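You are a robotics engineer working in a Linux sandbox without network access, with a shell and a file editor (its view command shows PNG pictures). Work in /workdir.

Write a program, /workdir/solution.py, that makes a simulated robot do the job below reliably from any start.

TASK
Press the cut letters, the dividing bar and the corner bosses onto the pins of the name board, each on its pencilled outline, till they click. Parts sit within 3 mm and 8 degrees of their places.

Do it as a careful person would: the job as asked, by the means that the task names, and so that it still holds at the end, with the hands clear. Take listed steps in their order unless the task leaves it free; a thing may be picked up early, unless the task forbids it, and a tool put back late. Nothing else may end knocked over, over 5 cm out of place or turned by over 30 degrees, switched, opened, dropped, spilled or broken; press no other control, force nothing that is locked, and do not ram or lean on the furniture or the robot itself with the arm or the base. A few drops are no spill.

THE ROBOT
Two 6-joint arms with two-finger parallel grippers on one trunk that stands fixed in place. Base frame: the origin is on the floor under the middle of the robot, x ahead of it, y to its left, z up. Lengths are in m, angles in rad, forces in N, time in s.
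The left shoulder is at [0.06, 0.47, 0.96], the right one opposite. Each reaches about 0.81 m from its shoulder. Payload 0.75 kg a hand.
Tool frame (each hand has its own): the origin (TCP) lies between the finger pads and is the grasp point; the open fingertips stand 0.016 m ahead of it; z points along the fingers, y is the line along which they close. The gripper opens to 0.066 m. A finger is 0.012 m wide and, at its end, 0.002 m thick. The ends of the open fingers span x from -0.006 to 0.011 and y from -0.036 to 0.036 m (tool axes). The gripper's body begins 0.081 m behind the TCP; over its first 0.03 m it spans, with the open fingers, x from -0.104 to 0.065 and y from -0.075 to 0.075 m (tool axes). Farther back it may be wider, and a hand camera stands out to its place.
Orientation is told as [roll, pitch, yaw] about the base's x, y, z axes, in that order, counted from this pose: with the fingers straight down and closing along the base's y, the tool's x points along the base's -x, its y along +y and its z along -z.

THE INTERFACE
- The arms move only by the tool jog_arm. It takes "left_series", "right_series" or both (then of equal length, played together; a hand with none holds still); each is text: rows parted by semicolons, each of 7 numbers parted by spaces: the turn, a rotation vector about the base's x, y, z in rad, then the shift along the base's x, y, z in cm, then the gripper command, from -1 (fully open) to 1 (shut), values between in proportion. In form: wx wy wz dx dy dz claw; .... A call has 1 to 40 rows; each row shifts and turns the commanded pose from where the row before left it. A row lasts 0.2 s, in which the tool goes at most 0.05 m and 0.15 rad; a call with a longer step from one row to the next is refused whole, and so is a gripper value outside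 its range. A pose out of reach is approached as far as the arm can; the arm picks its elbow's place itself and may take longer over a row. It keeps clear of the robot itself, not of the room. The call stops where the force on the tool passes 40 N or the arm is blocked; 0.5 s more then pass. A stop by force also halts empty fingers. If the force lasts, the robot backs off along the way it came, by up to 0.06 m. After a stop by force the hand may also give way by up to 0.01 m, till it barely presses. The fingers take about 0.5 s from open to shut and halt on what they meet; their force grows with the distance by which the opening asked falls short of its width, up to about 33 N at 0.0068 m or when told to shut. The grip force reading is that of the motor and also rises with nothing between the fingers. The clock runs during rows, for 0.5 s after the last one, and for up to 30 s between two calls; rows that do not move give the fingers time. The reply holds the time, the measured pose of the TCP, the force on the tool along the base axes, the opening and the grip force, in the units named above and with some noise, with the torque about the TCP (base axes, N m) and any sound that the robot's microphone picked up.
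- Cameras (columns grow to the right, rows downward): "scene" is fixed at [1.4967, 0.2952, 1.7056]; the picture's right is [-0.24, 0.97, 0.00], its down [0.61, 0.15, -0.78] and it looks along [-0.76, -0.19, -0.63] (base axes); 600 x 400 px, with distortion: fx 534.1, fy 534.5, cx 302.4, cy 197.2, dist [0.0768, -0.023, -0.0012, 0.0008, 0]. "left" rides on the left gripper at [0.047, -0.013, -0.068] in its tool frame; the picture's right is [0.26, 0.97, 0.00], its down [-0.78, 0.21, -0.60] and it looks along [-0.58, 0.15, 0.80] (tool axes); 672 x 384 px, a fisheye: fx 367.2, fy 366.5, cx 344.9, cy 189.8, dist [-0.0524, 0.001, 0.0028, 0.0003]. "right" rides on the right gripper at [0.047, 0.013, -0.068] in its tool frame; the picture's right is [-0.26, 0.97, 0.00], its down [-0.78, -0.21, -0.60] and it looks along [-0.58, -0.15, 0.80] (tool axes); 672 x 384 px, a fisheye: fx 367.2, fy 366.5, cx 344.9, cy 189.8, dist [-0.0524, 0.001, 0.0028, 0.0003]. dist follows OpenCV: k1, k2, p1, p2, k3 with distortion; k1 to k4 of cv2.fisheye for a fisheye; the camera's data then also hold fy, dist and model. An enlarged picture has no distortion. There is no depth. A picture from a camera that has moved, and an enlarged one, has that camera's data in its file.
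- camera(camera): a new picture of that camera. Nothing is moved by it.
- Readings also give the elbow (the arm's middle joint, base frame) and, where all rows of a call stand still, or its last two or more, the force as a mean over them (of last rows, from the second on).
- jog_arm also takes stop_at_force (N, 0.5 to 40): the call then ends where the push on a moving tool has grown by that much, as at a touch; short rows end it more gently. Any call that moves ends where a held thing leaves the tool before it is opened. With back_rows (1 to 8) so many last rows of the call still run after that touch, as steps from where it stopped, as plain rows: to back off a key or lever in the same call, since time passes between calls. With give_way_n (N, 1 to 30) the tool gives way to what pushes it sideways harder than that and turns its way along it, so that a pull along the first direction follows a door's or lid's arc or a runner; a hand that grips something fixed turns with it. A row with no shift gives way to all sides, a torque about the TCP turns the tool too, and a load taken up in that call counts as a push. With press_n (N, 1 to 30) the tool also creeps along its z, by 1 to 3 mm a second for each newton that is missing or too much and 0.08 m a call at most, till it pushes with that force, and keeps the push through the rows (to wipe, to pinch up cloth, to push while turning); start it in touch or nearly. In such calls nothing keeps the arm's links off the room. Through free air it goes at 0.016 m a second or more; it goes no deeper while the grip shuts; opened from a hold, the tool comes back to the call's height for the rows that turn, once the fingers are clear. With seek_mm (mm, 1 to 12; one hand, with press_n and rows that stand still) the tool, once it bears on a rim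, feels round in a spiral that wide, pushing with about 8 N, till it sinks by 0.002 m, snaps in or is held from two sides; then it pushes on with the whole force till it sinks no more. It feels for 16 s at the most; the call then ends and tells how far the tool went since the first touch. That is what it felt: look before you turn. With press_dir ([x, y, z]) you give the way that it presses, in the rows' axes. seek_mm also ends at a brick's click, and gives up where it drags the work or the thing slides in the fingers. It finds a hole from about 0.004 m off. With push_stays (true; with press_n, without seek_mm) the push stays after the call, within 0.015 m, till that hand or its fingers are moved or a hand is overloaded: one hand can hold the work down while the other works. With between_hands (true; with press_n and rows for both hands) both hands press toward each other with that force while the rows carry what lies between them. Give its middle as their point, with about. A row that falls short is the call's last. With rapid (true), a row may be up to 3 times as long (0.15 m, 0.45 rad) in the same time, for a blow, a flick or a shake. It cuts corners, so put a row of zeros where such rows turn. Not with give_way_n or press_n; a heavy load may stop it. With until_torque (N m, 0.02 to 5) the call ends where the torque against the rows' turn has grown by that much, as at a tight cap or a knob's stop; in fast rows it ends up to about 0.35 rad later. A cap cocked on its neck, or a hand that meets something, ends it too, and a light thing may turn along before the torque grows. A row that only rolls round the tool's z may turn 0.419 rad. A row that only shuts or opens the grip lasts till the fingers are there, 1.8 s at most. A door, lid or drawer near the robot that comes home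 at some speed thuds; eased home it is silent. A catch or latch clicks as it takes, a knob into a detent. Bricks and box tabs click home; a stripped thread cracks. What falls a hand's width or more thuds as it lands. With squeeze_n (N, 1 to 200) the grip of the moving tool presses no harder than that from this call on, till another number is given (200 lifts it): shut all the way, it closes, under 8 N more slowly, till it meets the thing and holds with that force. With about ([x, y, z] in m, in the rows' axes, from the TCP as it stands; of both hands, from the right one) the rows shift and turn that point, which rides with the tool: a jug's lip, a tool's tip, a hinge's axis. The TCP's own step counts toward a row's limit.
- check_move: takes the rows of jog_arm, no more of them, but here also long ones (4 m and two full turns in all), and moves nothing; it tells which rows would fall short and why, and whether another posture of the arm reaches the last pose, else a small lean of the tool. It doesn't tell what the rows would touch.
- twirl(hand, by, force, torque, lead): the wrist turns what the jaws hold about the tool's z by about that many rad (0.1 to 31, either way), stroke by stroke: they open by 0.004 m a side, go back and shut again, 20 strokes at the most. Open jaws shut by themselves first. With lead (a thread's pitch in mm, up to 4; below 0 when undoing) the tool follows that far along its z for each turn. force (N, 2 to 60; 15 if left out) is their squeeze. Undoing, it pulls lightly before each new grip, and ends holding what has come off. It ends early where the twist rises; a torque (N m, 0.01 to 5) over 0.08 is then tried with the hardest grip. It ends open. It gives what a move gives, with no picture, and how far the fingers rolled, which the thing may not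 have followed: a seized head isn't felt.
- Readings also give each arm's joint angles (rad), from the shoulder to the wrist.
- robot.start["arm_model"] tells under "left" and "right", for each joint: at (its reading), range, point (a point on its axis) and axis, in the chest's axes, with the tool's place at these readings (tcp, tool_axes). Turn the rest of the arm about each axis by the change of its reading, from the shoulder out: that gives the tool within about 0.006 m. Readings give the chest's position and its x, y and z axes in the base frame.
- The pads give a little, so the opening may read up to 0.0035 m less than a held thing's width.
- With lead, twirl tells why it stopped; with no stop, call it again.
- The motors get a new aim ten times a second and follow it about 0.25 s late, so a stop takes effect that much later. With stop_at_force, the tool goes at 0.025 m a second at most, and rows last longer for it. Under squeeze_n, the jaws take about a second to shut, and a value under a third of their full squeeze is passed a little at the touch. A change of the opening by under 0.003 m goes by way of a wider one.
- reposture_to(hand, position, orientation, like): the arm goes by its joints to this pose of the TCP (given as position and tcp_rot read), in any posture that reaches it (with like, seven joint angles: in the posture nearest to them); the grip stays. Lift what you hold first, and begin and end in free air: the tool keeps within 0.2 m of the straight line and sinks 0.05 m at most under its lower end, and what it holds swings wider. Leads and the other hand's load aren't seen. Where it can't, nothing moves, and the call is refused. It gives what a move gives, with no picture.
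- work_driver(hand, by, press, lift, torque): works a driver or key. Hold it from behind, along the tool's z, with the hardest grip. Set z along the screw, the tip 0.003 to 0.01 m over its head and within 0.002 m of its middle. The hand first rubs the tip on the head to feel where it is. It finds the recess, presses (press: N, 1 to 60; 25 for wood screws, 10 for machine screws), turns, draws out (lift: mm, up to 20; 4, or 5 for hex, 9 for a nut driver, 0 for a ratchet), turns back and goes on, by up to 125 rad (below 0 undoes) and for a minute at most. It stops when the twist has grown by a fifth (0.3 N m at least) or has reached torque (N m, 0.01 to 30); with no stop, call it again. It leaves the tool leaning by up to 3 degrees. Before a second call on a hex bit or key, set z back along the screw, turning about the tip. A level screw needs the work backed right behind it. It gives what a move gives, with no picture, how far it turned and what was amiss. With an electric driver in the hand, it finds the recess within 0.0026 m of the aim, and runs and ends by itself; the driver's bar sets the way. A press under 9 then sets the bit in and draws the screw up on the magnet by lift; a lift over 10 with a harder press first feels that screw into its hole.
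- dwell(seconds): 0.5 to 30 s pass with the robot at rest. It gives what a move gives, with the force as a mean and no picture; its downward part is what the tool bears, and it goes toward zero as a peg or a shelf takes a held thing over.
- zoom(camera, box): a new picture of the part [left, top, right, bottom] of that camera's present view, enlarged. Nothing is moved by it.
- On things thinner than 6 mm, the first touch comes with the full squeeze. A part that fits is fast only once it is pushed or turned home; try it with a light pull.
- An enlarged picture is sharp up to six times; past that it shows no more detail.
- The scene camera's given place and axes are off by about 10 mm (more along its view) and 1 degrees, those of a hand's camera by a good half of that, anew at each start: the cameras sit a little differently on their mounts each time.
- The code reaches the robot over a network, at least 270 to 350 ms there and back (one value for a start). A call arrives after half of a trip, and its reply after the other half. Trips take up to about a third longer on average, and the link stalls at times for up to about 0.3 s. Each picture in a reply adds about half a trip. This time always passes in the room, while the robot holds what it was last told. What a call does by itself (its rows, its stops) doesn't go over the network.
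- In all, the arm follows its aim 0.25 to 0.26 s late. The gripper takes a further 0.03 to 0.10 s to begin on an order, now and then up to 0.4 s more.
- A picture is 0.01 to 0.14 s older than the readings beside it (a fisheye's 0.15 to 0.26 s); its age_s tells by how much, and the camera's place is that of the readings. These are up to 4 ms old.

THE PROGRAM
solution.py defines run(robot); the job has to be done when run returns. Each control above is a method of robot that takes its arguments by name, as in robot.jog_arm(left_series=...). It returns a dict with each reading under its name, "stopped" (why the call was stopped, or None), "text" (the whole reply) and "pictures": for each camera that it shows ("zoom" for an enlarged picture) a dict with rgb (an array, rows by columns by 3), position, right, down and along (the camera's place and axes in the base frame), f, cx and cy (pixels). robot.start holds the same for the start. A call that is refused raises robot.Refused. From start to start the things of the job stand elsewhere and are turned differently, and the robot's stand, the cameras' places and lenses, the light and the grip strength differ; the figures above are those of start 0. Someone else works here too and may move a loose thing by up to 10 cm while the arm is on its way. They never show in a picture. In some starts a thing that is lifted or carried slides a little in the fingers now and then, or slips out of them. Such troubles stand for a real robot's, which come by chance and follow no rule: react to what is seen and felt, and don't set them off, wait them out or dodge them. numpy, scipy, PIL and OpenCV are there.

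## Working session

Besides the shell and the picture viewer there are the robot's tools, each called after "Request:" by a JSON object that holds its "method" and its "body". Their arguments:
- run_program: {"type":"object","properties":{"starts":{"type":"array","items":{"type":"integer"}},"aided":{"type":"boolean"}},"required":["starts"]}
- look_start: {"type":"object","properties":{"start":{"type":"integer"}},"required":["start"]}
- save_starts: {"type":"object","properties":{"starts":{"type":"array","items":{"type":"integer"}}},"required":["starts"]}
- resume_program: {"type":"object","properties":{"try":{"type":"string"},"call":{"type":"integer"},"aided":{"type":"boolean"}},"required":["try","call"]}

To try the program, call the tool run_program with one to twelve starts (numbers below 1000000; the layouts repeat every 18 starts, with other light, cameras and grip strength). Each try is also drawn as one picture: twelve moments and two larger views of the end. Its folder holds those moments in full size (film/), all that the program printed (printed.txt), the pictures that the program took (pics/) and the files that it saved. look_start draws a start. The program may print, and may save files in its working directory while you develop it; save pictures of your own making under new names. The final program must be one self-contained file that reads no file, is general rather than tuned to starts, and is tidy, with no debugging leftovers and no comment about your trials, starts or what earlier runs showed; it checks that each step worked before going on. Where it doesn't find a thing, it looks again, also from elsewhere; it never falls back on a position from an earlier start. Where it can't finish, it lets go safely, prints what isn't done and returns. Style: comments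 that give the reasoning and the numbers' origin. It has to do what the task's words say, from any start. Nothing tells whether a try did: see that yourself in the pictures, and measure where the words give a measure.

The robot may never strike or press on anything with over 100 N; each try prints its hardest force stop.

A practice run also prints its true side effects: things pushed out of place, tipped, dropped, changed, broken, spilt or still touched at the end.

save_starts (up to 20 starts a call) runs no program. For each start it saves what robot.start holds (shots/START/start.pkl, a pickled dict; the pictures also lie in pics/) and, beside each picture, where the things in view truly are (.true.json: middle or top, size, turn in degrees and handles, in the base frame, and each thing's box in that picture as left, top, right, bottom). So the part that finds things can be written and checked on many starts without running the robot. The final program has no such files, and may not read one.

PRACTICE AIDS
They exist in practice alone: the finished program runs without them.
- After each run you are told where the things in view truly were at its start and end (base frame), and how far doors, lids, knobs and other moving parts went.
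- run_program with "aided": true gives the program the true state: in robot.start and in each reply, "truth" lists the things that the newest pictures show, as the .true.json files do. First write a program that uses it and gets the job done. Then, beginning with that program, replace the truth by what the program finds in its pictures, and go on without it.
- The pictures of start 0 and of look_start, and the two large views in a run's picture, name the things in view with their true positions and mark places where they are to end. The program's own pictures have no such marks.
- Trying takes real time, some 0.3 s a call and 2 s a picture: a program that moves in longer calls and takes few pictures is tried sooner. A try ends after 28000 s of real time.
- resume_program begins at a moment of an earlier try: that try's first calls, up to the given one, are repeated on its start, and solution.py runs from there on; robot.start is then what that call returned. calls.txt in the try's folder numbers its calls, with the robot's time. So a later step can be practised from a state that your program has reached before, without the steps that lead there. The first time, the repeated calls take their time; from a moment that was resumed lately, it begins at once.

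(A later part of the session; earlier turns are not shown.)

```bash
cd /workdir; cat src/30_vision.py; cat src/35_finding.py
```

```text
# ---------------------------------------------------------------------------------------------
# Seeing: the edges that a model should show are looked for in a picture, and its pose is fitted.
# ---------------------------------------------------------------------------------------------

class Picture:
    """An enlarged picture, which is a plain pinhole view."""

    def __init__(self, data):
        self.rgb = np.float32(data['rgb'])
        self.f, self.centre = data['f'], np.array([data['cx'], data['cy']])
        self.told = camera_pose(data)
        self.blind = np.zeros(self.rgb.shape[:2], np.uint8)

    def project(self, points):
        """Pixels of points given in the camera's frame."""
        return points[..., :2] / np.maximum(points[..., 2:], 1e-3) * self.f + self.centre

    def colours(self, pixels):
        """Colours at an (n, m, 2) array of pixels; NaN outside the picture."""
        return cv2.remap(self.rgb, np.float32(np.clip(pixels, -9, 9999)), None, cv2.INTER_LINEAR,
                         borderMode=cv2.BORDER_CONSTANT, borderValue=(np.nan,) * 3)

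    def holds(self, pixels, border=3):
        size = np.array(self.rgb.shape[1::-1])
        column, row = np.int32(np.clip(pixels, 0, size - 1)).T
        return ((pixels >= border) & (pixels < size - border)).all(-1) & (self.blind[row, column] == 0)

    def cover(self, corners):
        """Leave out what lies behind the convex body with these corners (camera's frame)."""
        hull = cv2.convexHull(np.int32(np.clip(self.project(corners), -5000, 5000)))
        cv2.fillConvexPoly(self.blind, hull, 1)


def enlarge(robot, camera, middle, half):
    """The zoom tool's reply for a window of the undistorted view, in units of the focal length."""
    lens = robot.start['pictures'][camera]
    height, width = lens['rgb'].shape[:2]
    corners = np.array(middle) + np.outer((-1, 1), (half, half * (1 if camera != 'scene' else 2 / 3)))
    radius, k = np.linalg.norm(corners, axis=1, keepdims=True) + 1e-9, lens['dist']
    bent = np.arctan(radius) if lens['model'] == 'fisheye' else radius
    pixels = (corners / radius * bent * (1 + k[0] * bent ** 2 + k[1] * bent ** 4) * lens['f']
              + (lens['cx'], lens['cy']))
    box = np.clip(pixels, [(0, 0), (20, 20)], [(width - 20, height - 20), (width, height)])
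    return robot.zoom(camera=camera, box=[int(round(value)) for value in box.ravel()])


def camera_pose(data):
    u, _, v = np.linalg.svd(np.column_stack([data['right'], data['down'], data['along']]))
    return frame(u @ v, data['position'])


# Colour measures that don't depend on brightness. Typical values of redness: letter 0.5, letter
# in glare 0 to 0.3, table 0.04, board -0.05. Of brassiness: boss 0.6, table 0.2, board 0.06.
def redness(c):
    return (c[..., 0] - 2 * c[..., 1] + c[..., 2]) / (c.sum(-1) + 30)


def blueness(c):
    return (c[..., 2] - c[..., 0]) / (c.sum(-1) + 30)


def brassiness(c):
    return (c[..., 1] - c[..., 2]) / (c[..., 1] + c[..., 2] + 20)


def paleness(c):
    return c.min(-1) / (c.max(-1) + 15)


def plausibility(kind, inner, outer):
    """How well the colours on the two sides of an edge suit its kind (0 to 1)."""
    bright_in, bright_out = inner.mean(-1), outer.mean(-1)
    if kind == PENCIL:
        return (ramp(np.minimum(paleness(inner), paleness(outer)), 0.5, 0.65)
                * ramp(np.minimum(bright_in, bright_out), 65, 90))
    if kind == BOARD_RIM:
        return (ramp(paleness(inner), 0.5, 0.65) * ramp(bright_in - bright_out, 5, 25)
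                * ramp(paleness(inner) - paleness(outer), 0.02, 0.12))
    if kind == BRASS:
        return ramp(brassiness(inner) - brassiness(outer), 0.03, 0.15)
    if kind == FINGER:
        return ramp(bright_out - bright_in, 8, 30) * ramp(-inner.max(-1), -150, -110)
    glare = ramp(inner.min(-1), 130, 180) * ramp(inner[..., 2] - outer[..., 2], 10, 40)
    if kind == RED:
        return np.maximum(ramp(redness(inner) - redness(outer), 0.02, 0.1), 0.6 * glare)
    if kind == BLUE:
        return np.maximum(ramp(blueness(inner) - blueness(outer), 0.03, 0.12), 0.6 * glare)
    # CREASE: a top face meets its own wall or a hole, both darker and of the part's colour.
    return (ramp(bright_in - bright_out, 2, 10)
            * ramp(np.maximum(redness(outer), blueness(outer)), 0.08, 0.2))


def edge_candidates(picture, pixels, normals, kinds, step):
    """The four likeliest edges along each normal: their offsets (pixels) and weights."""
    ticks = np.arange(-30, 31)
    colours = picture.colours(pixels[:, None] + (normals * step[:, None])[:, None] * ticks[:, None])
    inside = ndimage.minimum_filter1d(np.isfinite(colours[..., 0]), 11, axis=1)
    colours = np.nan_to_num(colours)
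    light = ndimage.gaussian_filter1d(colours.mean(-1), 4, axis=1) + 25
    slope = ndimage.gaussian_filter1d(colours, 1.8, axis=1, order=1) * 4.5
    grey = slope.mean(-1, keepdims=True)
    # Shadows change brightness only, so a change of hue counts for more.
    strength = np.sqrt(0.5 * grey[..., 0] ** 2 + ((slope - grey) ** 2).sum(-1)) / light
    line, brass = kinds == PENCIL, kinds == BRASS
    strength[line] = ndimage.gaussian_filter1d(colours[line].mean(-1), 2, axis=1,
                                               order=2) * 40 / light[line]
    strength[brass] = ndimage.gaussian_filter1d(-brassiness(colours[brass]), 1.8, axis=1,
                                                order=1) * 7
    before, after = np.roll(strength, 1, 1), np.roll(strength, -1, 1)
    weight = ((strength > before) & (strength >= after) & inside) * ramp(strength, 0.05, 0.25)
    weight[:, :5] = weight[:, -5:] = 0
    for kind in np.unique(kinds):
        rows, gap = kinds == kind, 5 if kind == PENCIL else 4
        weight[rows] *= plausibility(kind, np.roll(colours[rows], gap, 1),
                                     np.roll(colours[rows], -gap, 1))
    offset = ticks + (after - before) / (2 * np.maximum(2 * strength - before - after, 1e-6))
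    best = np.argsort(-weight, axis=1)[:, :4]
    return (np.take_along_axis(offset, best, 1) * step[:, None],
            np.take_along_axis(weight, best, 1))


class Fit:
    """A model's pose in a camera's frame, its covariance, and the edges (mm) that bear it out."""

    def __init__(self, pose, cov, found, expected):
        self.pose, self.cov, self.found = pose, cov, found
        self.share = found / max(expected, 1)


def fit(picture, model, guess, prior, windows=(2, 1, 0.5, 0.25), start=None, stride=1):
    """Fit the pose of a model, near a guess whose covariance is `prior`.

    model(pose) gives the edges in view as rows of point, tangent and kind. Each edge point is
    drawn to the picture's edges within a window (mm) that narrows from pass to pass, so clutter
    first averages out and is then left out.
    """
    pose = guess if start is None else start
    stiffness = np.linalg.inv(prior)
    information, found, expected = stiffness, 0.0, 0
    for window in windows:
        edges = model(pose)[::stride]
        if window > 0.6:
            edges = edges[edges[:, 6] != CREASE]
        seen = carry(pose, edges[:, :3])
        keep = picture.holds(picture.project(seen)) & (seen[:, 2] > 0.02)
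        edges, seen = edges[keep], seen[keep]
        if len(edges) < 6:
            return Fit(pose, prior, 0.0, 0)
        pixels, scale = picture.project(seen), picture.f / seen[:, 2]
        along = unit(picture.project(carry(pose, edges[:, :3] + 1e-4 * edges[:, 3:6])) - pixels)
        normals = np.c_[-along[:, 1], along[:, 0]]
        push = np.c_[normals, -(normals * seen[:, :2]).sum(1) / seen[:, 2]] * scale[:, None]
        push = push @ pose[:3, :3]
        jacobian = np.c_[np.cross(edges[:, :3], push), push]
        sigma = np.maximum(window * MM * scale, 0.7)
        step = np.maximum(np.maximum(sigma / 9, 0.5), 0.11 * MM * scale * (edges[:, 6] == PENCIL))
        offsets, weights = edge_candidates(picture, pixels, normals, edges[:, 6], step)
        away, change = change_between(guess, pose), np.zeros(6)
        for _ in range(5):
            near = weights * np.exp(
                -0.5 * ((offsets - (jacobian @ change)[:, None]) / sigma[:, None]) ** 2)
            mass = near.sum(1) + 1e-9
            # Neighbouring points err alike, so each counts as if it were a whole window off.
            trust = mass / (mass + 0.2) / sigma ** 2 * stride
            information = jacobian.T @ (jacobian * trust[:, None]) + stiffness
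            change = np.linalg.solve(information, jacobian.T @ (
                trust * (near * offsets).sum(1) / mass) - stiffness @ away)
        pose = pose @ nudge(change)
        found, expected = np.minimum(mass, 1).sum() * stride, len(edges) * stride
    return Fit(pose, np.linalg.inv(information), found, expected)


def search(picture, model, guess, prior, radius, pitch=5 * MM, turns=(0.0,), start=None):
    """Like fit, but tried from a grid of shifts (and turns) in the model's own plane."""
    ticks = np.arange(-round(radius / pitch), round(radius / pitch) + 1) * pitch
    middle = guess if start is None else start
    starts = [middle @ level(x, y, 0, turn) for x in ticks for y in ticks for turn in turns
              if np.hypot(x, y) <= radius + pitch / 2]
    edges = model(guess)
    stride = max(1, len(edges) // 150)
    rough = [fit(picture, lambda _: edges, guess, prior, (pitch / MM / 2, 1.2), pose, stride)
             for pose in starts]
    rough.sort(key=lambda result: -result.found)
    fine = [fit(picture, model, guess, prior, (1.5, 1, 0.5, 0.25), result.pose)
            for result in rough[:4]]
    return max(fine, key=lambda result: result.found)


# ---------------------------------------------------------------------------------------------
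# Finding things whose place isn't known yet.
# ---------------------------------------------------------------------------------------------

TILE = np.array([0.165, 0.11])      # half a window of the scene camera, in focal lengths
TILE_F = 1750                       # the focal length (pixels) that such a window comes with


def straighten(data, f, low, high):
    """The window low..high (in focal lengths) of a scene picture, as a pinhole view."""
    lens = np.array([[data['f'], 0, data['cx']], [0, data.get('fy', data['f']), data['cy']], [0, 0, 1]])
    view = np.array([[f, 0, -low[0] * f], [0, f, -low[1] * f], [0, 0, 1]])
    columns, rows = cv2.initUndistortRectifyMap(lens, np.array(data.get('dist', [0.0] * 5)), None, view,
                                                tuple(np.int32((high - low) * f)), cv2.CV_32FC1)
    height, width = data['rgb'].shape[:2]
    margin = np.minimum(np.minimum(columns, width - 1 - columns), np.minimum(rows, height - 1 - rows))
    rgb = cv2.remap(data['rgb'], columns, rows, cv2.INTER_LINEAR)
    picture = Picture({**data, 'rgb': rgb, 'f': f, 'cx': view[0, 2], 'cy': view[1, 2]})
    picture.blind = np.uint8(margin < 1)
    return picture, margin


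def field_of(data):
    centre = np.array([data['cx'], data['cy']])
    return -centre / data['f'], (data['rgb'].shape[1::-1] - centre) / data['f']


def stitch(plain, tiles, low, high):
    """One sharp picture from enlarged ones; each is exposed anew, so it is matched to the plain one."""
    picture, _ = straighten(plain, TILE_F, low, high)
    total, weights = 0.01 * picture.rgb, np.full(picture.blind.shape + (1,), 0.01, np.float32)
    for tile in tiles:
        part, margin = straighten(tile, TILE_F, low, high)
        fair = (margin > 1) & (picture.blind == 0) & (np.maximum(part.rgb, picture.rgb).max(-1) < 235)
        if fair.sum() > 100:
            weight = np.float32(ramp(margin, 1, 25))[..., None]
            total += weight * part.rgb * (picture.rgb[fair].mean(0) / part.rgb[fair].mean(0))
            weights += weight
    picture.rgb = total / weights
    return picture


def sharp_scene(robot, plain, spots):
    """A sharp picture of that part of the scene camera's view which shows these points."""
    rays = carry(inverse(camera_pose(plain)), spots)
    rays = np.clip(rays[:, :2] / rays[:, 2:], *field_of(plain))
    low, high = rays.min(0), rays.max(0)
    middles = []
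    for start, end, half in zip(low, high, TILE):
        count = int(np.ceil((end - start) / (1.85 * half) + 1e-6))
        middles.append(np.interp(np.arange(count) + 0.5, (0, count), (start, end)))
    tiles = [enlarge(robot, 'scene', middle, TILE[0])['pictures']['zoom']
             for middle in itertools.product(*middles)
             if (np.abs(rays - middle) < 0.93 * TILE).all(1).any()]
    return stitch(plain, tiles, low - 0.01, high + 0.01)


def onto_plane(picture, camera, pixels, height):
    rays = np.c_[(pixels - picture.centre) / picture.f, np.ones(len(pixels))] @ camera[:3, :3].T
    return camera[:3, 3] + rays * (height - camera[2, 3]) / np.minimum(rays[:, 2:], -1e-3)


def board_guesses(picture, camera):
    """Poses of pale oblongs with the board's proportions, the likeliest first.

    Thrown onto any level plane, the board keeps its proportions; its length then gives its height.
    """
    rgb, guesses = cv2.GaussianBlur(picture.rgb, (0, 0), 0.8), []
    for pale, bright in itertools.product((0.55, 0.65, 0.75), (100, 140)):
        mask = cv2.morphologyEx(np.uint8((paleness(rgb) > pale) & (rgb.mean(-1) > bright)),
                                cv2.MORPH_OPEN, np.ones((3, 3), np.uint8))
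        for contour in cv2.findContours(mask, cv2.RETR_EXTERNAL, cv2.CHAIN_APPROX_SIMPLE)[0]:
            if cv2.contourArea(contour) < (0.08 * picture.f) ** 2:
                continue
            hull = onto_plane(picture, camera, cv2.convexHull(contour)[:, 0], camera[2, 3] - 1)
            middle, (a, b), angle = cv2.minAreaRect(np.float32(hull[:, :2]))
            length, width = max(a, b), min(a, b)
            flaw = (1 - cv2.contourArea(np.float32(hull[:, :2])) / (a * b)
                    + abs(width / length - BOARD_HALF[1] / BOARD_HALF[0]))
            centre = camera[:3, 3] + np.r_[middle - camera[:2, 3], -1] * 2 * BOARD_HALF[0] / length
            reach = min(np.linalg.norm(centre - shoulder) for shoulder in SHOULDER.values())
            if flaw < 0.2 and reach < 0.9 and centre[0] > 0.2:
                guesses.append((flaw, level(*centre, (angle + 90 * (b > a)) * DEG)))
    return [pose for _, pose in sorted(guesses, key=lambda guess: guess[0])]


def likeness_of_pins(picture, pose):
    """How much brassier the picture is at the pins of a board at this pose than around them."""
    ring = np.c_[np.vstack([(0, 0), ellipse(8 * MM, 8 * MM, 8)]), np.full(9, PIN_HEIGHT / 2)]
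    brass = np.nan_to_num(brassiness(picture.colours(picture.project(carry(pose, PINS[:, None] + ring)))))
    return (brass[:, 0] - np.median(brass[:, 1:], axis=1)).mean()


class TopView:
    """A picture thrown onto a level plane; rows run along x and columns along y."""

    def __init__(self, picture, camera, height, low, high, cell):
        self.low, self.cell, self.height = np.array(low), cell, height
        x, y = np.meshgrid(*(np.arange(a, b, cell) for a, b in zip(low, high)), indexing='ij')
        self.points = np.dstack([x, y, np.full(x.shape, height)])
        seen = carry(inverse(camera), self.points)
        pixels = picture.project(seen)
        self.valid = picture.holds(pixels.reshape(-1, 2)).reshape(x.shape) & (seen[..., 2] > 0.02)
        self.rgb = np.nan_to_num(picture.colours(pixels))

    def blur(self, values, size):
        return cv2.GaussianBlur(np.float32(values), (0, 0), size / self.cell)


def stencil(shape, turn, cell):
    """Weights for the three features of outline_guesses, for a part turned like this."""
    reach = int(shape.radius / cell) + 2
    weights = np.zeros((2 * reach + 1, 2 * reach + 1, 3), np.float32)
    outline = moved(of_kind(shape.outline, shape.kind), level(0, 0, 0, turn))
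    doubled = 2 * np.arctan2(outline[:, 4], outline[:, 3])
    row, column = np.int32(np.round(outline[:, :2] / cell) + reach).T
    np.add.at(weights, (row, column), -np.c_[np.cos(doubled), np.sin(doubled), 0 * doubled] / len(row))
    grid = (np.moveaxis(np.indices(weights.shape[:2]), 0, -1) - reach) * cell
    inside = shape.distance(grid @ about(2, turn)[:2, :2]) < 0
    weights[..., 2] = 0.5 * inside / inside.sum()
    return weights


def peaks(scores, size, count):
    """Rows and columns of the highest local maxima."""
    rows, columns = np.nonzero((scores == ndimage.maximum_filter(scores, size)) & (scores > 0))
    order = np.argsort(-scores[rows, columns])[:count]
    return rows[order], columns[order]


def outline_guesses(view, shape, count):
    """Likely places (x, y, yaw) of a flat part, by the run of its top edges and by its colour.

    Glare can turn a top face white, but the walls keep their colour.
    """
    hue = redness(view.rgb) if shape.kind == RED else blueness(view.rgb) + 0.1
    coloured = ramp(hue, 0.12, 0.25) * view.valid
    near = ndimage.distance_transform_edt(coloured < 0.5) * view.cell < 14 * MM
    glare = ramp(paleness(view.rgb), 0.45, 0.6) * ramp(view.rgb.mean(-1), 110, 160)
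    along_x, along_y = (ndimage.gaussian_filter(view.rgb, (0.7, 0.7, 0), order=order)
                        for order in ((1, 0, 0), (0, 1, 0)))
    energy = (along_x ** 2 + along_y ** 2).sum(-1) + (0.05 * view.rgb.mean(-1) + 3) ** 2
    edge = near * ndimage.binary_erosion(view.valid, iterations=2) / energy
    features = view.blur(np.dstack([(along_x ** 2 - along_y ** 2).sum(-1) * edge,
                                    2 * (along_x * along_y).sum(-1) * edge,
                                    np.maximum(coloured, 0.7 * glare * near) - 0.5 * view.valid]), MM)
    turns = np.arange(0, 2 * np.pi / len(shape.turns), 3.5 * MM / shape.radius)
    stencils = [stencil(shape, turn, view.cell) for turn in turns]
    reach = len(stencils[0]) // 2
    features = np.pad(features, ((reach, reach), (reach, reach), (0, 0)))
    best, best_turn = np.zeros(near.shape), np.zeros(near.shape)
    for rows, columns in ndimage.find_objects(ndimage.label(near & coloured.any())[0]):
        patch = features[rows.start:rows.stop + 2 * reach, columns.start:columns.stop + 2 * reach]
        if coloured[rows, columns].sum() * view.cell ** 2 > (8 * MM) ** 2:
            scores = np.array([cv2.matchTemplate(patch, one, cv2.TM_CCORR) for one in stencils])
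            best[rows, columns], best_turn[rows, columns] = scores.max(0), turns[scores.argmax(0)]
    spots = peaks(best, int(10 * MM / view.cell), count)
    return np.c_[view.points[spots][:, :2], best_turn[spots], best[spots]]


def boss_guesses(view, count):
    """Likely places of bosses: spots of their size that are brassier than all around them."""
    brass = np.where(view.valid, brassiness(view.rgb) - 0.5 * np.maximum(redness(view.rgb), 0), 0)
    middle, fine = view.blur(brass, 4 * MM), view.blur(brass, 2.5 * MM)
    around = np.sort([np.roll(fine, np.int32(shift / view.cell), (0, 1))
                      for shift in ellipse(22 * MM, 22 * MM, 12)], axis=0)
    scores = (middle - around[-3]) * view.valid
    spots = peaks(scores, int(16 * MM / view.cell), count)
    return np.c_[view.points[spots][:, :2], 0 * scores[spots], scores[spots]]
```

```bash
cd /workdir; cat src/40_arm.py; cat src/50_survey.py; cat src/60_grips.py
```

```text
# ---------------------------------------------------------------------------------------------
# The arms. Lengths and ranges are those of robot.start["arm_model"]. The six joints are waist,
# shoulder, elbow, forearm roll, wrist pitch and wrist roll.
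# ---------------------------------------------------------------------------------------------

SENSE = {'left': -1.0, 'right': 1.0}
SHOULDER = {'left': np.array([0.06, 0.47, 0.96]), 'right': np.array([0.06, -0.47, 0.96])}
UPPER_ARM, UPPER_BEND = np.hypot(0.3, 0.05955), np.arctan2(0.05955, 0.3)
FOREARM, HAND = 0.3, 0.1997
LOWEST = np.array([-3.05, -1.81, 0.4, -3.05, -1.83, -3.05])     # the elbow stays short of straight
HIGHEST = np.array([3.05, 1.22, 3.1, 3.05, 2.19, 3.05])
FULL_OPENING = 66 * MM

# Corners of the hand in the tool frame: fingertips, body, and the bracket that stands out behind.
HAND_CORNERS = np.array([(x, side * y, z) for side in (-1, 1) for x, y, z in (
    (-6, 36, 16), (8, 36, 16), (65, 75, -81), (-35, 75, -81), (-104, 40, -102))]) * MM


def forward(name, joints):
    """The tool's pose at these joint angles."""
    waist, shoulder, elbow, roll, pitch, twist = np.moveaxis(joints, -1, 0)
    sense = SENSE[name]
    plane = about(2, sense * waist)
    forearm = plane @ about(1, shoulder + elbow)
    tool = forearm @ about(2, sense * roll) @ about(1, pitch) @ about(2, sense * twist)
    return frame(tool, SHOULDER[name] + (plane @ about(1, shoulder + UPPER_BEND))[..., 2]
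                 * UPPER_ARM + forearm[..., 2] * FOREARM + tool[..., 2] * HAND)


def backward(name, pose):
    """Joint angles for a pose of the tool. Out of reach, the elbow comes out below its range."""
    sense = SENSE[name]
    x, y, z = np.moveaxis(pose[..., :3, 3] - pose[..., :3, 2] * HAND - SHOULDER[name], -1, 0)
    bend = np.arccos(np.clip((x * x + y * y + z * z - UPPER_ARM ** 2 - FOREARM ** 2)
                             / (2 * UPPER_ARM * FOREARM), -1, 1))
    upper = np.arctan2(np.hypot(x, y), z) - np.arctan2(FOREARM * np.sin(bend),
                                                       UPPER_ARM + FOREARM * np.cos(bend))
    bearing = np.arctan2(y, x)
    wrist = about(1, -upper - bend) @ about(2, -bearing) @ pose[..., :3, :3]
    return np.stack([sense * bearing, upper - UPPER_BEND, bend + UPPER_BEND,
                     sense * np.arctan2(wrist[..., 1, 2], wrist[..., 0, 2]),
                     np.arccos(np.clip(wrist[..., 2, 2], -1, 1)),
                     sense * np.arctan2(wrist[..., 2, 1], -wrist[..., 2, 0])], -1)


def leaning(heading, lean):
    """Fingers down and leaning towards the heading, with the camera on the upper side.

    The camera is mounted 35 degrees off the fingers, so at that lean it looks straight down.
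    """
    return about(2, heading) @ about(1, np.pi - np.asarray(lean)) @ about(2, np.pi)


class Halted(Exception):
    """A move was stopped or fell short."""


class Arm:
    """One arm, moved by its joints so that each joint's friction can be made up for.

    A joint stays put until the command leads it by enough. `slack` is half the width of that dead
    band and `sag` its middle; both are learnt from where the joints come to rest.
    """
    CLOSE = np.array([1.2, 2, 3, 6, 5, 8]) * 1e-3       # each moves the tool by 0.3 to 0.6 mm

    def __init__(self, robot, name):
        self.robot, self.name = robot, name
        self.read(robot.start)
        self.command, self.aim = self.told, self.joints
        self.claw = -1.0
        self.slack = np.array([2.0, 20, 5, 3, 4, 3]) * 1e-3
        self.sag = np.array([0.0, 7, 0, 0, 0, 0]) * 1e-3
        self.mount = inverse(self.told) @ camera_pose(robot.start['pictures'][name])

    def read(self, reply):
        self.reply = reply
        self.opening = reply[self.name + '_grip_width']
        self.force = np.array(reply[self.name + '_force'])
        self.joints = np.delete(reply[self.name + '_joint angles'], 2)
        roll, pitch, yaw = reply[self.name + '_tcp_rot']
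        self.refine(frame(about(2, yaw) @ about(1, pitch) @ about(0, roll) @ about(1, np.pi),
                          reply[self.name + '_position']))

    def refine(self, told):
        """The joint angles come in steps of 0.1 degree, the tool's pose to 1 mrad and 0.1 mm."""
        pose, noise = forward(self.name, self.joints), np.repeat([1e-3, 0.1 * MM], 3)
        slope = np.array([change_between(pose, near) / 1e-5 / noise
                          for near in forward(self.name, self.joints + 1e-5 * np.eye(6))])
        self.told = told
        self.joints = self.joints + np.linalg.solve(slope @ slope.T + np.eye(6) / 1.5e-3 ** 2,
                                                    slope @ (change_between(pose, told) / noise))

    def play(self, aims, **options):
        """Send the arm through these commanded joint angles, a row or more for each."""
        rows, command, before = [], self.command, self.aim
        for aim in np.clip(aims, LOWEST, HIGHEST):
            step = change_between(command, forward(self.name, aim))
            pieces = int(max(np.linalg.norm(step[:3]) / 0.14, np.linalg.norm(step[3:]) / 0.045)) + 1
            for piece in range(1, pieces + 1):
                joints = before + (aim - before) * piece / pieces
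                pose = forward(self.name, joints)
                numbers = np.r_[turn_of(pose[:3, :3] @ command[:3, :3].T),
                                (pose[:3, 3] - command[:3, 3]) * 100, self.claw]
                rows.append((' '.join(f'{n:.6f}' for n in numbers), pose, joints))
                command = pose
            before = aim
        for first in range(0, len(rows), 40):
            batch = rows[first:first + 40]
            series = {self.name + '_series': '; '.join(row[0] for row in batch)}
            self.read(self.robot.jog_arm(**series, **options))
            _, self.command, self.aim = batch[-1]
            if self.reply['stopped']:
                self.command, self.aim = self.told, self.joints     # as the robot does on a stop
                raise Halted(self.reply['stopped'])
            if any('out of reach' in key for key in self.reply):
                self.take_up_again()
                raise Halted('out of reach')

    def take_up_again(self):
        """A command that fell short ends at an unknown pose, so set a known one."""
        roll_pitch_yaw = self.reply[self.name + '_tcp_rot']
        self.command, self.aim = shifted(self.told, 5 * MM * UP), self.joints
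        self.read(self.robot.reposture_to(hand=self.name, position=list(self.command[:3, 3]),
                                          orientation=list(roll_pitch_yaw)))

    def follow(self, path, **options):
        """Go through these joint angles, each joint led by its slack in the way that it turns."""
        start, path = self.joints, np.array(path)
        way = np.diff(np.vstack([start, path]), axis=0)
        turning = np.abs(path - start).max(0) > 0.5 * self.CLOSE
        lead = np.sign(way) * self.slack - self.sag
        aims = np.where(turning, np.vstack([start + lead[0], path + lead]), self.aim)
        self.play(np.vstack([aims, aims[-1:]]), **options)

        lag = (self.joints - self.aim) - (self.sag - np.sign(way[-1]) * self.slack)
        self.sag = self.sag + 0.8 * lag * turning

    def glide(self, joints, pace=15 * MM, **options):
        """Go straight to nearby joint angles; `pace` is the length of a row."""
        step = change_between(forward(self.name, self.joints), forward(self.name, joints))
        count = int(max(np.linalg.norm(step[3:]), np.linalg.norm(step[:3]) * HAND) / pace) + 1
        self.follow(np.linspace(self.joints, joints, count + 1)[1:], **options)

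    def settle(self, joints, tries=4):
        """Glide there again and again, till the joints read right."""
        for _ in range(tries):
            off = np.abs(joints - self.joints) > self.CLOSE
            if not off.any():
                return
            self.glide(np.where(off, joints, self.joints))

    def travel(self, joints, floor):
        """Go there by the joints, with the shoulder raised wherever the hand is under the floor."""
        count = int((np.abs(joints - self.joints) / [0.07, 0.07, 0.09, 0.14, 0.14, 0.14]).max()) + 2
        path = np.linspace(self.joints, joints, count)
        for _ in range(3):
            corners = np.array([carry(pose, HAND_CORNERS) for pose in forward(self.name, path)])
            radius = np.linalg.norm((corners - SHOULDER[self.name])[..., :2], axis=-1)
            path[:, 1] -= (np.maximum(floor - corners[..., 2], 0) / (radius + 0.05)).max(1)
        self.follow(np.vstack([path, joints]))

    def swing(self, joints):
        """Go there round the waist and turn the hand about the upright, so a part stays level."""
        ends = forward(self.name, np.array([self.joints, joints]))
        x, y, z = (ends[:, :3, 3] - ends[:, :3, 2] * HAND - SHOULDER[self.name]).T
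        short = yaw_of(ends[1, :3, :3] @ ends[0, :3, :3].T)
        rest = turn_of(ends[0, :3, :3].T @ about(2, -short) @ ends[1, :3, :3])
        for turn in (short, short - np.copysign(2 * np.pi, short)):
            count = int(max(np.linalg.norm(ends[1, :3, 3] - ends[0, :3, 3]) / 0.025,
                            abs(turn) / 0.1)) + 2
            share = np.linspace(0, 1, count)
            bearing, radius, height = (np.interp(share, (0, 1), values)
                                       for values in (np.arctan2(y, x), np.hypot(x, y), z))
            rotation = about(2, share * turn) @ ends[0, :3, :3] @ turned(np.outer(share, rest))
            wrist = np.c_[radius * np.cos(bearing), radius * np.sin(bearing), height]
            path = backward(self.name, frame(rotation, SHOULDER[self.name] + wrist
                                             + rotation[:, :, 2] * HAND))
            if np.abs(np.diff(path, axis=0)).max() < 0.4 and (path[:, 4] < HIGHEST[4]).all():
                return self.follow(path[1:])
        self.travel(joints, ends[:, 2, 3].min())

    def open_to(self, opening, **options):
        self.claw = float(np.clip(1 - 2 * opening / FULL_OPENING, -1, 1))
        self.play([self.aim], **options)


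# ---------------------------------------------------------------------------------------------
# Calibration. The joints read a few degrees wrong and the cameras sit a little off, but these
# errors stay the same for a whole start, so every view of the board refines them.
# ---------------------------------------------------------------------------------------------

# A finger's corners (mm) in the tool frame, y counted outwards from the pad; from its silhouette.
FINGER_TIP = np.array([(x, y, 16) for x in (-3.9, 6.1) for y in (0.1, 1.7)]) * MM
FINGER_TAPER = (np.array([(x, y, -14) for x in (-14.4, 12.0) for y in (3.0, 15.1)]) * MM
                - FINGER_TIP) / (30 * MM)


def finger_corners(opening, side, length):
    corners = np.vstack([FINGER_TIP, FINGER_TIP + FINGER_TAPER * length])
    return (corners + (0, opening / 2, 0)) * (1, side, 1)


def finger_edges(opening, eye):
    edges = np.vstack([silhouette(finger_corners(opening, side, 30 * MM), eye, FINGER)
                       for side in (-1, 1)])
    return edges[edges[:, 2] > -12 * MM]


class Survey:
    """A Kalman filter over joint offsets, camera mounts and the board's x, y, z and yaw."""
    JOINTS = {'left': slice(0, 6), 'right': slice(6, 12)}
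    MOUNTS = {'left': slice(12, 18), 'right': slice(18, 24), 'scene': slice(24, 30)}
    BOARD = slice(30, 34)

    def __init__(self):
        joints = [0.012, 0.01, 0.01, 0.035, 0.035, 0.035]       # sizes as told in the robot's data
        hand, scene = [0.5 * DEG] * 3 + [4 * MM] * 3, [1 * DEG] * 3 + [10 * MM] * 2 + [20 * MM]
        self.state = np.zeros(34)
        self.cov = np.diag(np.r_[joints, joints, hand, hand, scene, [0.1] * 4] ** 2)

    def board(self, state=None):
        return level(*(self.state if state is None else state)[self.BOARD])

    def table_height(self):
        return self.board()[2, 3] - BOARD_THICKNESS

    def loosen_board(self, shift, turn):
        """The board lies loose: allow for its having been moved by about this much."""
        self.cov[self.BOARD, self.BOARD] += np.diag([shift, shift, 0, turn]) ** 2

    def mount(self, arm, state=None):
        return arm.mount @ nudge((self.state if state is None else state)[self.MOUNTS[arm.name]])

    def tool(self, arm, state=None):
        offsets = (self.state if state is None else state)[self.JOINTS[arm.name]]
        return forward(arm.name, arm.joints + offsets)

    def joints_for(self, arm, pose):
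        return backward(arm.name, pose) - self.state[self.JOINTS[arm.name]]

    def hand_camera(self, arm, state=None):
        return self.tool(arm, state) @ self.mount(arm, state)

    def scene_camera(self, told, state=None):
        return told @ nudge((self.state if state is None else state)[self.MOUNTS['scene']])

    def slope(self, view, state):
        pose = view(state)
        return pose, np.column_stack([change_between(pose, view(state + step)) / 1e-5
                                      for step in np.eye(len(state)) * 1e-5])

    def expect(self, view, noise):
        """Pose and covariance of view(state), a thing's pose in a camera with this noise."""
        pose, slope = self.slope(view, self.state)
        into_thing = adjoint(inverse(pose))
        return pose, slope @ self.cov @ slope.T + into_thing @ noise @ into_thing.T

    def learn(self, view, prior, result):
        """Take in a fit that was made with the prior from expect."""
        _, slope = self.slope(view, self.state)
        gain = self.cov @ slope.T @ np.linalg.inv(prior)
        state = self.state
        for _ in range(3):
            state = self.state + gain @ (change_between(view(state), result.pose)
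                                         + slope @ (state - self.state))
        self.state, self.cov = state, self.cov - gain @ (prior - result.cov) @ gain.T


# ---------------------------------------------------------------------------------------------
# Where a part can be pinched.
# ---------------------------------------------------------------------------------------------

PINCH = np.array([1.1, 0, 13.5]) * MM       # the middle of the fingertips, in the tool frame


def find_pinches(shape):
    """Rows of x, y, heading, width and flaw; the fingers close across the heading.

    A pinch is good where the two fingertips meet the walls squarely and opposite each other, so
    that closing doesn't turn the part, and near the middle, so that pressing doesn't tip it.
    """
    points, tangents = shape.outline[:, :2], shape.outline[:, 3:5]
    middle, rows = shape.holes[:, :2].mean(0), []
    for heading in np.arange(0, 360, 5) * DEG:
        axes = about(2, heading)[:2, :2]
        along, across = (points @ axes).T
        best = None
        for offset in middle @ axes[:, 0] + np.arange(-16, 17) * MM:
            strip = np.flatnonzero(np.abs(along - offset) < 4 * MM)
            swept = (along > offset - 14 * MM) & (along < offset + 7 * MM)
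            if len(strip) < 4:
                continue
            ends = strip[[across[strip].argmin(), across[strip].argmax()]]
            width = np.diff(across[ends])[0]
            skew = np.abs(tangents[ends] @ axes[:, 1]).max()
            # The finger above the tip stands back by 0.1 mm a mm; more of the part must not stick out.
            beyond = (np.abs(across - across[ends].mean()) - width / 2
                      - 0.1 * np.maximum(offset - along - 4 * MM, 0))[swept].max()
            flats = [along[strip][np.abs(across[strip] - across[end]) < 0.1 * MM] for end in ends]
            apart = max(flats[0].min() - flats[1].max(), flats[1].min() - flats[0].max(), 0)
            off_middle = abs(offset - middle @ axes[:, 0])
            flaw = (skew / 0.25) ** 2 + (apart / width / 0.12) ** 2 + (off_middle / (12 * MM)) ** 2 \
                + (max(beyond, 0) / (0.5 * MM)) ** 2
            if 10 * MM < width < 54 * MM and flaw < 3 and (best is None or flaw < best[-1]):
                best = (*(axes @ (offset, across[ends].mean())), heading, width, flaw)
        if best:
            rows.append(best)
    return np.array(rows)


def grip_pose(pinch, lean, height=7.5 * MM):
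    """The tool's pose in the part's frame."""
    rotation = leaning(pinch[..., 2], lean)
    spot = np.stack([pinch[..., 0], pinch[..., 1], np.full(pinch.shape[:-1], height)], -1)
    return frame(rotation, spot - rotation @ PINCH)
```

```bash
cd /workdir/dev; cat x_base.py; cat x5.py; cat s1.py; cat vz.py; cat show.py; cat out.sh
```

```text
import pickle,time
np.set_printoptions(suppress=True,linewidth=220,precision=2)
LOG=[]
def c6(c): return np.r_[c[:3]/DEG,c[3:]/MM]
class X:
    def __init__(s,robot):
        s.robot=robot;s.arms={n:Arm(robot,n) for n in SENSE};s.sv=Survey();s.seated=[];s.n=0
        s.tr=robot.start['truth'];b=s.tr[0]
        s.sv.state[30:34]=(*b['centre'][:2],.752,b['yaw']*DEG);s.sv.cov[30:34,30:34]=np.diag([.002,.002,.001,.01])**2
    def park(s,a):
        a.travel(np.array([-.3,-.55,2.0,0,1.6,a.joints[5]*0]),.9)
    def pic(s,a,half=.62,mid=(0,-.05),tag=''):
        r=enlarge(s.robot,a.name,mid,half);s.lasttruth=r.get('truth',[]);d=r['pictures']['zoom'];p=Picture(d);a.refine(p.told@inverse(a.mount))
        back=inverse(s.sv.mount(a))
        for side in(-1,1):p.cover(carry(back,finger_corners(a.opening-1*MM,side,65*MM)))
        LOG.append(dict(tag=tag,arm=a.name,pic=d,joints=a.joints,opening=a.opening,state=s.sv.state.copy(),cov=s.sv.cov.copy(),mount=a.mount,told=a.told,fits=[]))
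        return p
    def fingers(s,a,p):
        view=lambda x:inverse(s.sv.mount(a,x));g,P=s.sv.expect(view,spread(.1*DEG,.15*MM))
        blind=p.blind;p.blind=blind*0
        m=lambda pose:finger_edges(a.opening,inverse(pose)[:3,3])
        if P[3,3]>(1.5*MM)**2:f=max((search(p,m,g,P,.009,.003,start=g@level(0,0,z*MM)) for z in(-6,0,6)),key=lambda f:f.found)
        else:f=fit(p,m,g,P)
        print(' fingers %.2f'%f.share,c6(change_between(g,f.pose)));p.blind=blind*0
        if f.share>.5:s.sv.learn(view,P,f)
        for side in(-1,1):p.cover(carry(inverse(s.sv.mount(a)),finger_corners(a.opening-1*MM,side,65*MM)))
        LOG[-1]['fits'].append((m(f.pose),f.pose))
    def board(s,a,p,radius=0,loose=()):
        view=lambda x:inverse(s.sv.hand_camera(a,x))@s.sv.board(x);g,P=s.sv.expect(view,spread(.12*DEG,.4*MM))
        m=lambda pose:board_edges(inverse(pose)[:3,3],s.seated,[(sh,inverse(pose)@T) for sh,T in loose])
        f=search(p,m,g,P,radius) if radius else fit(p,m,g,P,(3,2,1,.5,.25))
        print(' board %.2f %d'%(f.share,f.found),c6(change_between(inverse(g),inverse(f.pose))))
        if f.share>.4:s.sv.learn(view,P,f)
        LOG[-1]['fits'].append((m(f.pose),f.pose))
        return f
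    def calibrate(s,a):
        B=s.sv.board();sg=-SENSE[a.name];sh=SHOULDER[a.name]
        for k,(phi,lean,op) in enumerate([(.6,30,26),(-.7,38,46),(1.6,15,14)]):
            v=B[:2,3]-sh[:2];r=np.linalg.norm(v);hd=np.arctan2(v[1],v[0])
            for rr in np.arange(r-.02,.3,-.01):
                T=frame(leaning(hd+sg*phi,lean*DEG),(*(sh[:2]+v/r*rr),B[2,3]+.07));q=s.sv.joints_for(a,T)
                if q[2]>.6:break
            a.claw=1-2*op/66;a.travel(q,B[2,3]+.05)
            p=s.pic(a,.7,tag='cal');s.fingers(a,p);s.board(a,p,.02 if k==0 else .01)
        print(s.sv.state[:30]*1e3)
    def options(s,a,sh,P,H):
        pin=find_pinches(sh);best=None
        for lean in np.arange(15,42,3)*DEG:
            G=grip_pose(pin,lean)
            q1=backward(a.name,P@G);q2=backward(a.name,H@G)
            ok=np.all([(q[:,2]>.6)&(abs(q[:,5])<2.9)&(q[:,4]>.35)&(q[:,4]<2)&(abs(q[:,3])<2) for q in(q1,q2)],0)
            c=np.where(ok,pin[:,4]+abs(lean/DEG-30)/10+(q1[:,5]*q2[:,5]<0)*2,99);i=c.argmin()
            if best is None or c[i]<best[0]:best=(c[i],pin[i],lean,G[i])
        return best
    def goto(s,a,T,tries=4):
        a.settle(s.sv.joints_for(a,T),tries);e=change_between(T,s.sv.tool(a))
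        print('  at',T[:3,:3]@e[:3]/DEG,T[:3,:3]@e[3:]/MM,'t',a.reply['time'],'slack',a.slack*1e3,'sag',a.sag*1e3)
    def see(s,a,p,sh,pose,prior,radius):
        C=s.sv.hand_camera(a);g=inverse(C)@pose
        f=search(p,sh.model,g,prior,radius) if radius else fit(p,sh.model,g,prior)
        print(' part %s %.2f'%(sh.name,f.share),c6(change_between(g,f.pose)));LOG[-1]['fits'].append((sh.model(f.pose),f.pose))
        return f
    def pick(s,a,sh,P,pin,G):
        a.claw=-1;T=shifted(P@G,.035*UP);a.travel(s.sv.joints_for(a,T),.79)
        p=s.pic(a,1.2 if sh.name=='bar' else .62,tag='pick');f=s.see(a,p,sh,P,spread([.7*DEG,.7*DEG,3*DEG] if sh.name!='boss' else .1*DEG,[.005,.005,.001]),.01)
        if f.share<.4:return None
        P=s.sv.hand_camera(a)@f.pose;a.claw=1-2*(pin[3]+.014)/.066
        s.goto(a,shifted(P@G,.014*UP),2);s.goto(a,P@G)
        before=s.sv.tool(a);a.open_to(0);print('  grip',a.opening,pin[3],a.reply[a.name+'_finger_force'],a.reply['time'])
        held=inverse(s.sv.tool(a))@P
        a.glide(s.sv.joints_for(a,shifted(P@G,.045*UP)));print('  lifted',a.opening)
        return held
    def measure(s,a,sh,held,home,first=False):
        p=s.pic(a,1.2 if sh.name=='bar' else .62,tag='place')
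        f=s.see(a,p,sh,s.sv.tool(a)@held,spread(2*DEG if sh.name!='boss' else .2*DEG,[.002,.002,.002 if sh.name!='boss' else .0005]),0)
        held=s.sv.mount(a)@f.pose;b=s.board(a,p,loose=[(sh,f.pose)])
        rel=inverse(b.pose@home)@f.pose;print(' REL',c6(change_between(np.eye(4),rel)))
        return held,s.sv.hand_camera(a)@b.pose@home,rel
    def truth(s,a,i):
        for t in s.lasttruth:
            if np.linalg.norm(np.array(t['centre'][:2])-s.sv.tool(a)[:2,3])<.04 or 'board' in t['name']:print('   T',t['name'],t['centre'],t['yaw'],t['tilt'],t['foot_top_z'])
    def say(s,a):
        print('   extra',{k:v for k,v in a.reply.items() if not k.startswith(('left_','right_','chest','left j','right j')) and k not in('text','truth','pictures','time','stopped')})
def run(robot):
    t0=time.time()
    try:main(robot)
    finally:
        pickle.dump(LOG,open('D.pkl','wb'));print('real',time.time()-t0)
from scipy.optimize import lsq_linear
def rowz(a,rows,**kw):
    a.read(a.robot.jog_arm(**{a.name+'_series':'; '.join('0 0 0 0 0 %f %f'%(d,a.claw) for d in rows)},**kw))
def creep(s,a,sh,held,H,height,n,tag=''):
    arm_r=max(np.linalg.norm(sh.holes,axis=1).max(),3*MM)
    W=1/np.array([1*DEG,1*DEG,.2*MM/arm_r,.2*MM,.2*MM,.3*MM])
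    for k in range(n):
        now=s.sv.tool(a)@held;e=change_between(H,now)
        down=np.clip(e[5]-height,0,.9*MM)
        print('   c%s'%tag,c6(e),'lag',(a.joints-a.aim)*1e3,'F',a.force)
        if e[5]<height+.3*MM and np.linalg.norm(e[3:5])+abs(e[2])*arm_r<.45*MM and k>0:break
        q=a.joints+s.sv.state[s.sv.JOINTS[a.name]]
        J=np.array([change_between(now,p@held)/1e-5 for p in forward(a.name,q+1e-5*np.eye(6))]).T
        want=-e;want[5]=-down
        dq=lsq_linear(np.vstack([J*W[:,None],np.eye(6)/.01]),np.r_[want*W,np.zeros(6)],bounds=([-1,0,-1,-1,-1,-1],1)).x
        dq*=[.8,1,.8,.8,.8,.8]
        st=J@dq;dq*=min(1,1.2*MM/np.linalg.norm(st[3:]),.006/np.linalg.norm(st[:3]))
        a.play([a.aim+dq])
    return e
def main(robot):
    s=X(robot);mode=int(robot.start['truth'][0]['centre'][0]*1000)%2
    for a in s.arms.values():a.take_up_again();a.sag[1]=.024
    name='left';a=s.arms[name];s.park(s.arms['right']);s.calibrate(a)
    done=0
    for i in (8,6,12,2,13,7):
        sh,home=PLACES[i-1];t=s.tr[i];P=level(*t['centre'][:2],.74,t['yaw']*DEG)
        if i>9:home=PLACES[9+(i==13)*2][1]
        c,pin,lean,G=s.options(a,sh,P,s.sv.board()@home);print('PART',i,sh.name,c,pin*1e3,lean/DEG)
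        if c>50:continue
        held=s.pick(a,sh,P,pin,G)
        if held is None:continue
        H=s.sv.board()@home;a.swing(s.sv.joints_for(a,shifted(H,.035*UP)@inverse(held)))
        a.glide(s.sv.joints_for(a,shifted(H,.022*UP)@inverse(held)));s.sv.loosen_board(.002,.01)
        held,H,rel=s.measure(a,sh,held,home)
        a.glide(s.sv.joints_for(a,shifted(H,.0155*UP)@inverse(held)))
        creep(s,a,sh,held,H,.012,8)
        held,H,rel=s.measure(a,sh,held,home)
        e=creep(s,a,sh,held,H,.003,16,'d')
        held,H,rel=s.measure(a,sh,held,home)
        own=done%2==0
        if own:
            K=np.array([80,100,200,12,60,5.]);now=s.sv.tool(a)@held;q=a.joints+s.sv.state[s.sv.JOINTS[a.name]]
            Jz=np.array([((p@held)[2,3]-now[2,3])/1e-5 for p in forward(a.name,q+1e-5*np.eye(6))]);base=a.aim.copy();print('  Jz',Jz)
            for F in range(2,31,2):
                a.play([base-Jz*F/K]);print('   p',F,c6(change_between(H,s.sv.tool(a)@held)),'lag',(a.joints-a.aim)*1e3,'F',a.force,a.reply.get('heard'))
                if a.reply.get('heard'):break
            a.play([a.joints-a.sag]);print('   rel',c6(change_between(H,s.sv.tool(a)@held)))
        else:
            rowz(a,[0,0],press_n=20,press_dir=[0,0,-1],seek_mm=3);print(' SEEK t',a.reply['time'],a.force,c6(change_between(H,s.sv.tool(a)@held)));s.say(a)
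        s.sv.loosen_board(.003,.02);s.measure(a,sh,held,home)
        a.claw=1-2*(pin[3]+.005)/.066;rowz(a,[0,0]);rowz(a,[1]*6)
        a.take_up_again()
        p=s.pic(a,tag='after');f=s.see(a,p,sh,H,spread(3*DEG if i<10 else .1*DEG,.005),.005);s.sv.loosen_board(.003,.02);b=s.board(a,p,.01,loose=[(sh,f.pose)]);print(' FINAL',c6(change_between(b.pose@home,f.pose)));s.truth(a,i)
        s.seated.append((sh,home));done+=1
        if done==4:break
import pickle,glob,sys,time
from sol import *;from vz import *
np.set_printoptions(suppress=True,linewidth=200,precision=2)
out={}
for f in sorted(glob.glob('../runs/01[45]*/D.pkl')):
    L=pickle.load(open(f,'rb'));plain=L[0]['pic'];tiles=[l['pic'] for l in L if l['tag']=='tile'];tr=L[0]['truth0'];t0=time.time()
    p,_=straighten(plain,plain['f'],*field_of(plain));C=p.told
    G=board_guesses(p,C);B=level(*tr[0]['centre'][:2],.752,tr[0]['yaw']*DEG)
    lo=np.min([field_of(t)[0] for t in tiles],0);hi=np.max([field_of(t)[1] for t in tiles],0)
    P=stitch(plain,tiles,lo,hi);t1=time.time()
    m=lambda pose:board_edges(inverse(pose)[:3,3])
    fs=[fit(P,m,inverse(C)@G[0]@level(0,0,0,t),spread([1*DEG,1*DEG,2*DEG],.03),(8,4,2,1,.5)) for t in(0,np.pi)]
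    sc=[likeness_of_pins(P,x.pose) for x in fs];b=fs[np.argmax(sc)]
    e=change_between(B,C@b.pose)
    print(f[-8:-6],len(G),G[0][:3,3]*1e3-B[:3,3]*1e3,'share',[round(x.share,2) for x in fs],np.array(sc),e[:3]/DEG,e[3:]*1e3,'t %.1f %.1f'%(t1-t0,time.time()-t1))
    P.rgb=P.rgb.astype(np.float16);pickle.dump((P,b.pose,tr),open('/tmp/sc%s.pkl'%f[-8:-6],'wb'))
import cv2,numpy as np
def grid(ims,fn,n=4,s=450,rgb=True,labels=None):
    out=[]
    for i,a in enumerate(ims):
        if a.ndim==2:a=np.dstack([a]*3)
        c=np.zeros((s,s,3),np.uint8);k=s/max(a.shape[:2]);a=cv2.resize(a,(int(a.shape[1]*k),int(a.shape[0]*k)),interpolation=cv2.INTER_AREA if k<1 else cv2.INTER_CUBIC);c[:a.shape[0],:a.shape[1]]=a[...,::-1] if rgb else a
        cv2.putText(c,str(labels[i] if labels else i),(4,16),0,.5,(255,255,0),1);out.append(c)
    while len(out)%n:out.append(np.zeros((s,s,3),np.uint8))
    cv2.imwrite(fn,np.vstack([np.hstack(out[i:i+n]) for i in range(0,len(out),n)]))
def overlay(pic,edges,pose,crop=None,k=1):
    from sol import carry
    im=np.clip(pic.rgb,0,255).astype(np.uint8);uv=pic.project(carry(pose,edges[:,:3]))
    if crop is not None:
        lo=np.maximum(uv.min(0)-crop,0).astype(int);hi=(uv.max(0)+crop).astype(int);im=im[lo[1]:hi[1],lo[0]:hi[0]];uv=uv-lo
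        if im.size==0:return np.zeros((9,9,3),np.uint8)
        k=500/max(im.shape[:2])
    im=cv2.resize(im,None,fx=k,fy=k,interpolation=cv2.INTER_CUBIC);uv=(uv+.5)*k-.5
    col=[(0,0,255),(0,200,0),(0,255,0),(255,255,0),(0,255,255),(255,0,255),(0,255,255)]
    for (u,v),kd in zip(uv,edges[:,6]):
        if abs(u)<5e3 and abs(v)<5e3:cv2.circle(im,(int(u*16),int(v*16)),16,col[int(kd)],-1,cv2.LINE_AA,4)
    return im
import sys,pickle,glob
from sol import *;from vz import *
d=glob.glob('../runs/%03d_*'%int(sys.argv[1]))[0];L=pickle.load(open(d+'/D.pkl','rb'))
sel=eval(sys.argv[2]) if len(sys.argv)>2 else range(len(L));n=int(sys.argv[3]) if len(sys.argv)>3 else 5
ims=[];lab=[]
for i in sel:
    if i>=len(L):break
    l=L[i];p=Picture(l['pic'])
    E=[moved(e,T) for e,T in l['fits']]
    ims.append(overlay(p,np.vstack(E) if E else np.zeros((0,7)),np.eye(4)));lab.append('%d %s'%(i,l['tag']))
grid(ims,'../v/a.png',n,min(672,1900//n),labels=lab)
#!/bin/bash
for d in /workdir/runs/$(printf %03d $1)_start${2:-*}; do echo "== $d"; cut -c1-${W:-220} $d/printed.txt | grep -v -E "${3:-^zzzz}"; done
```

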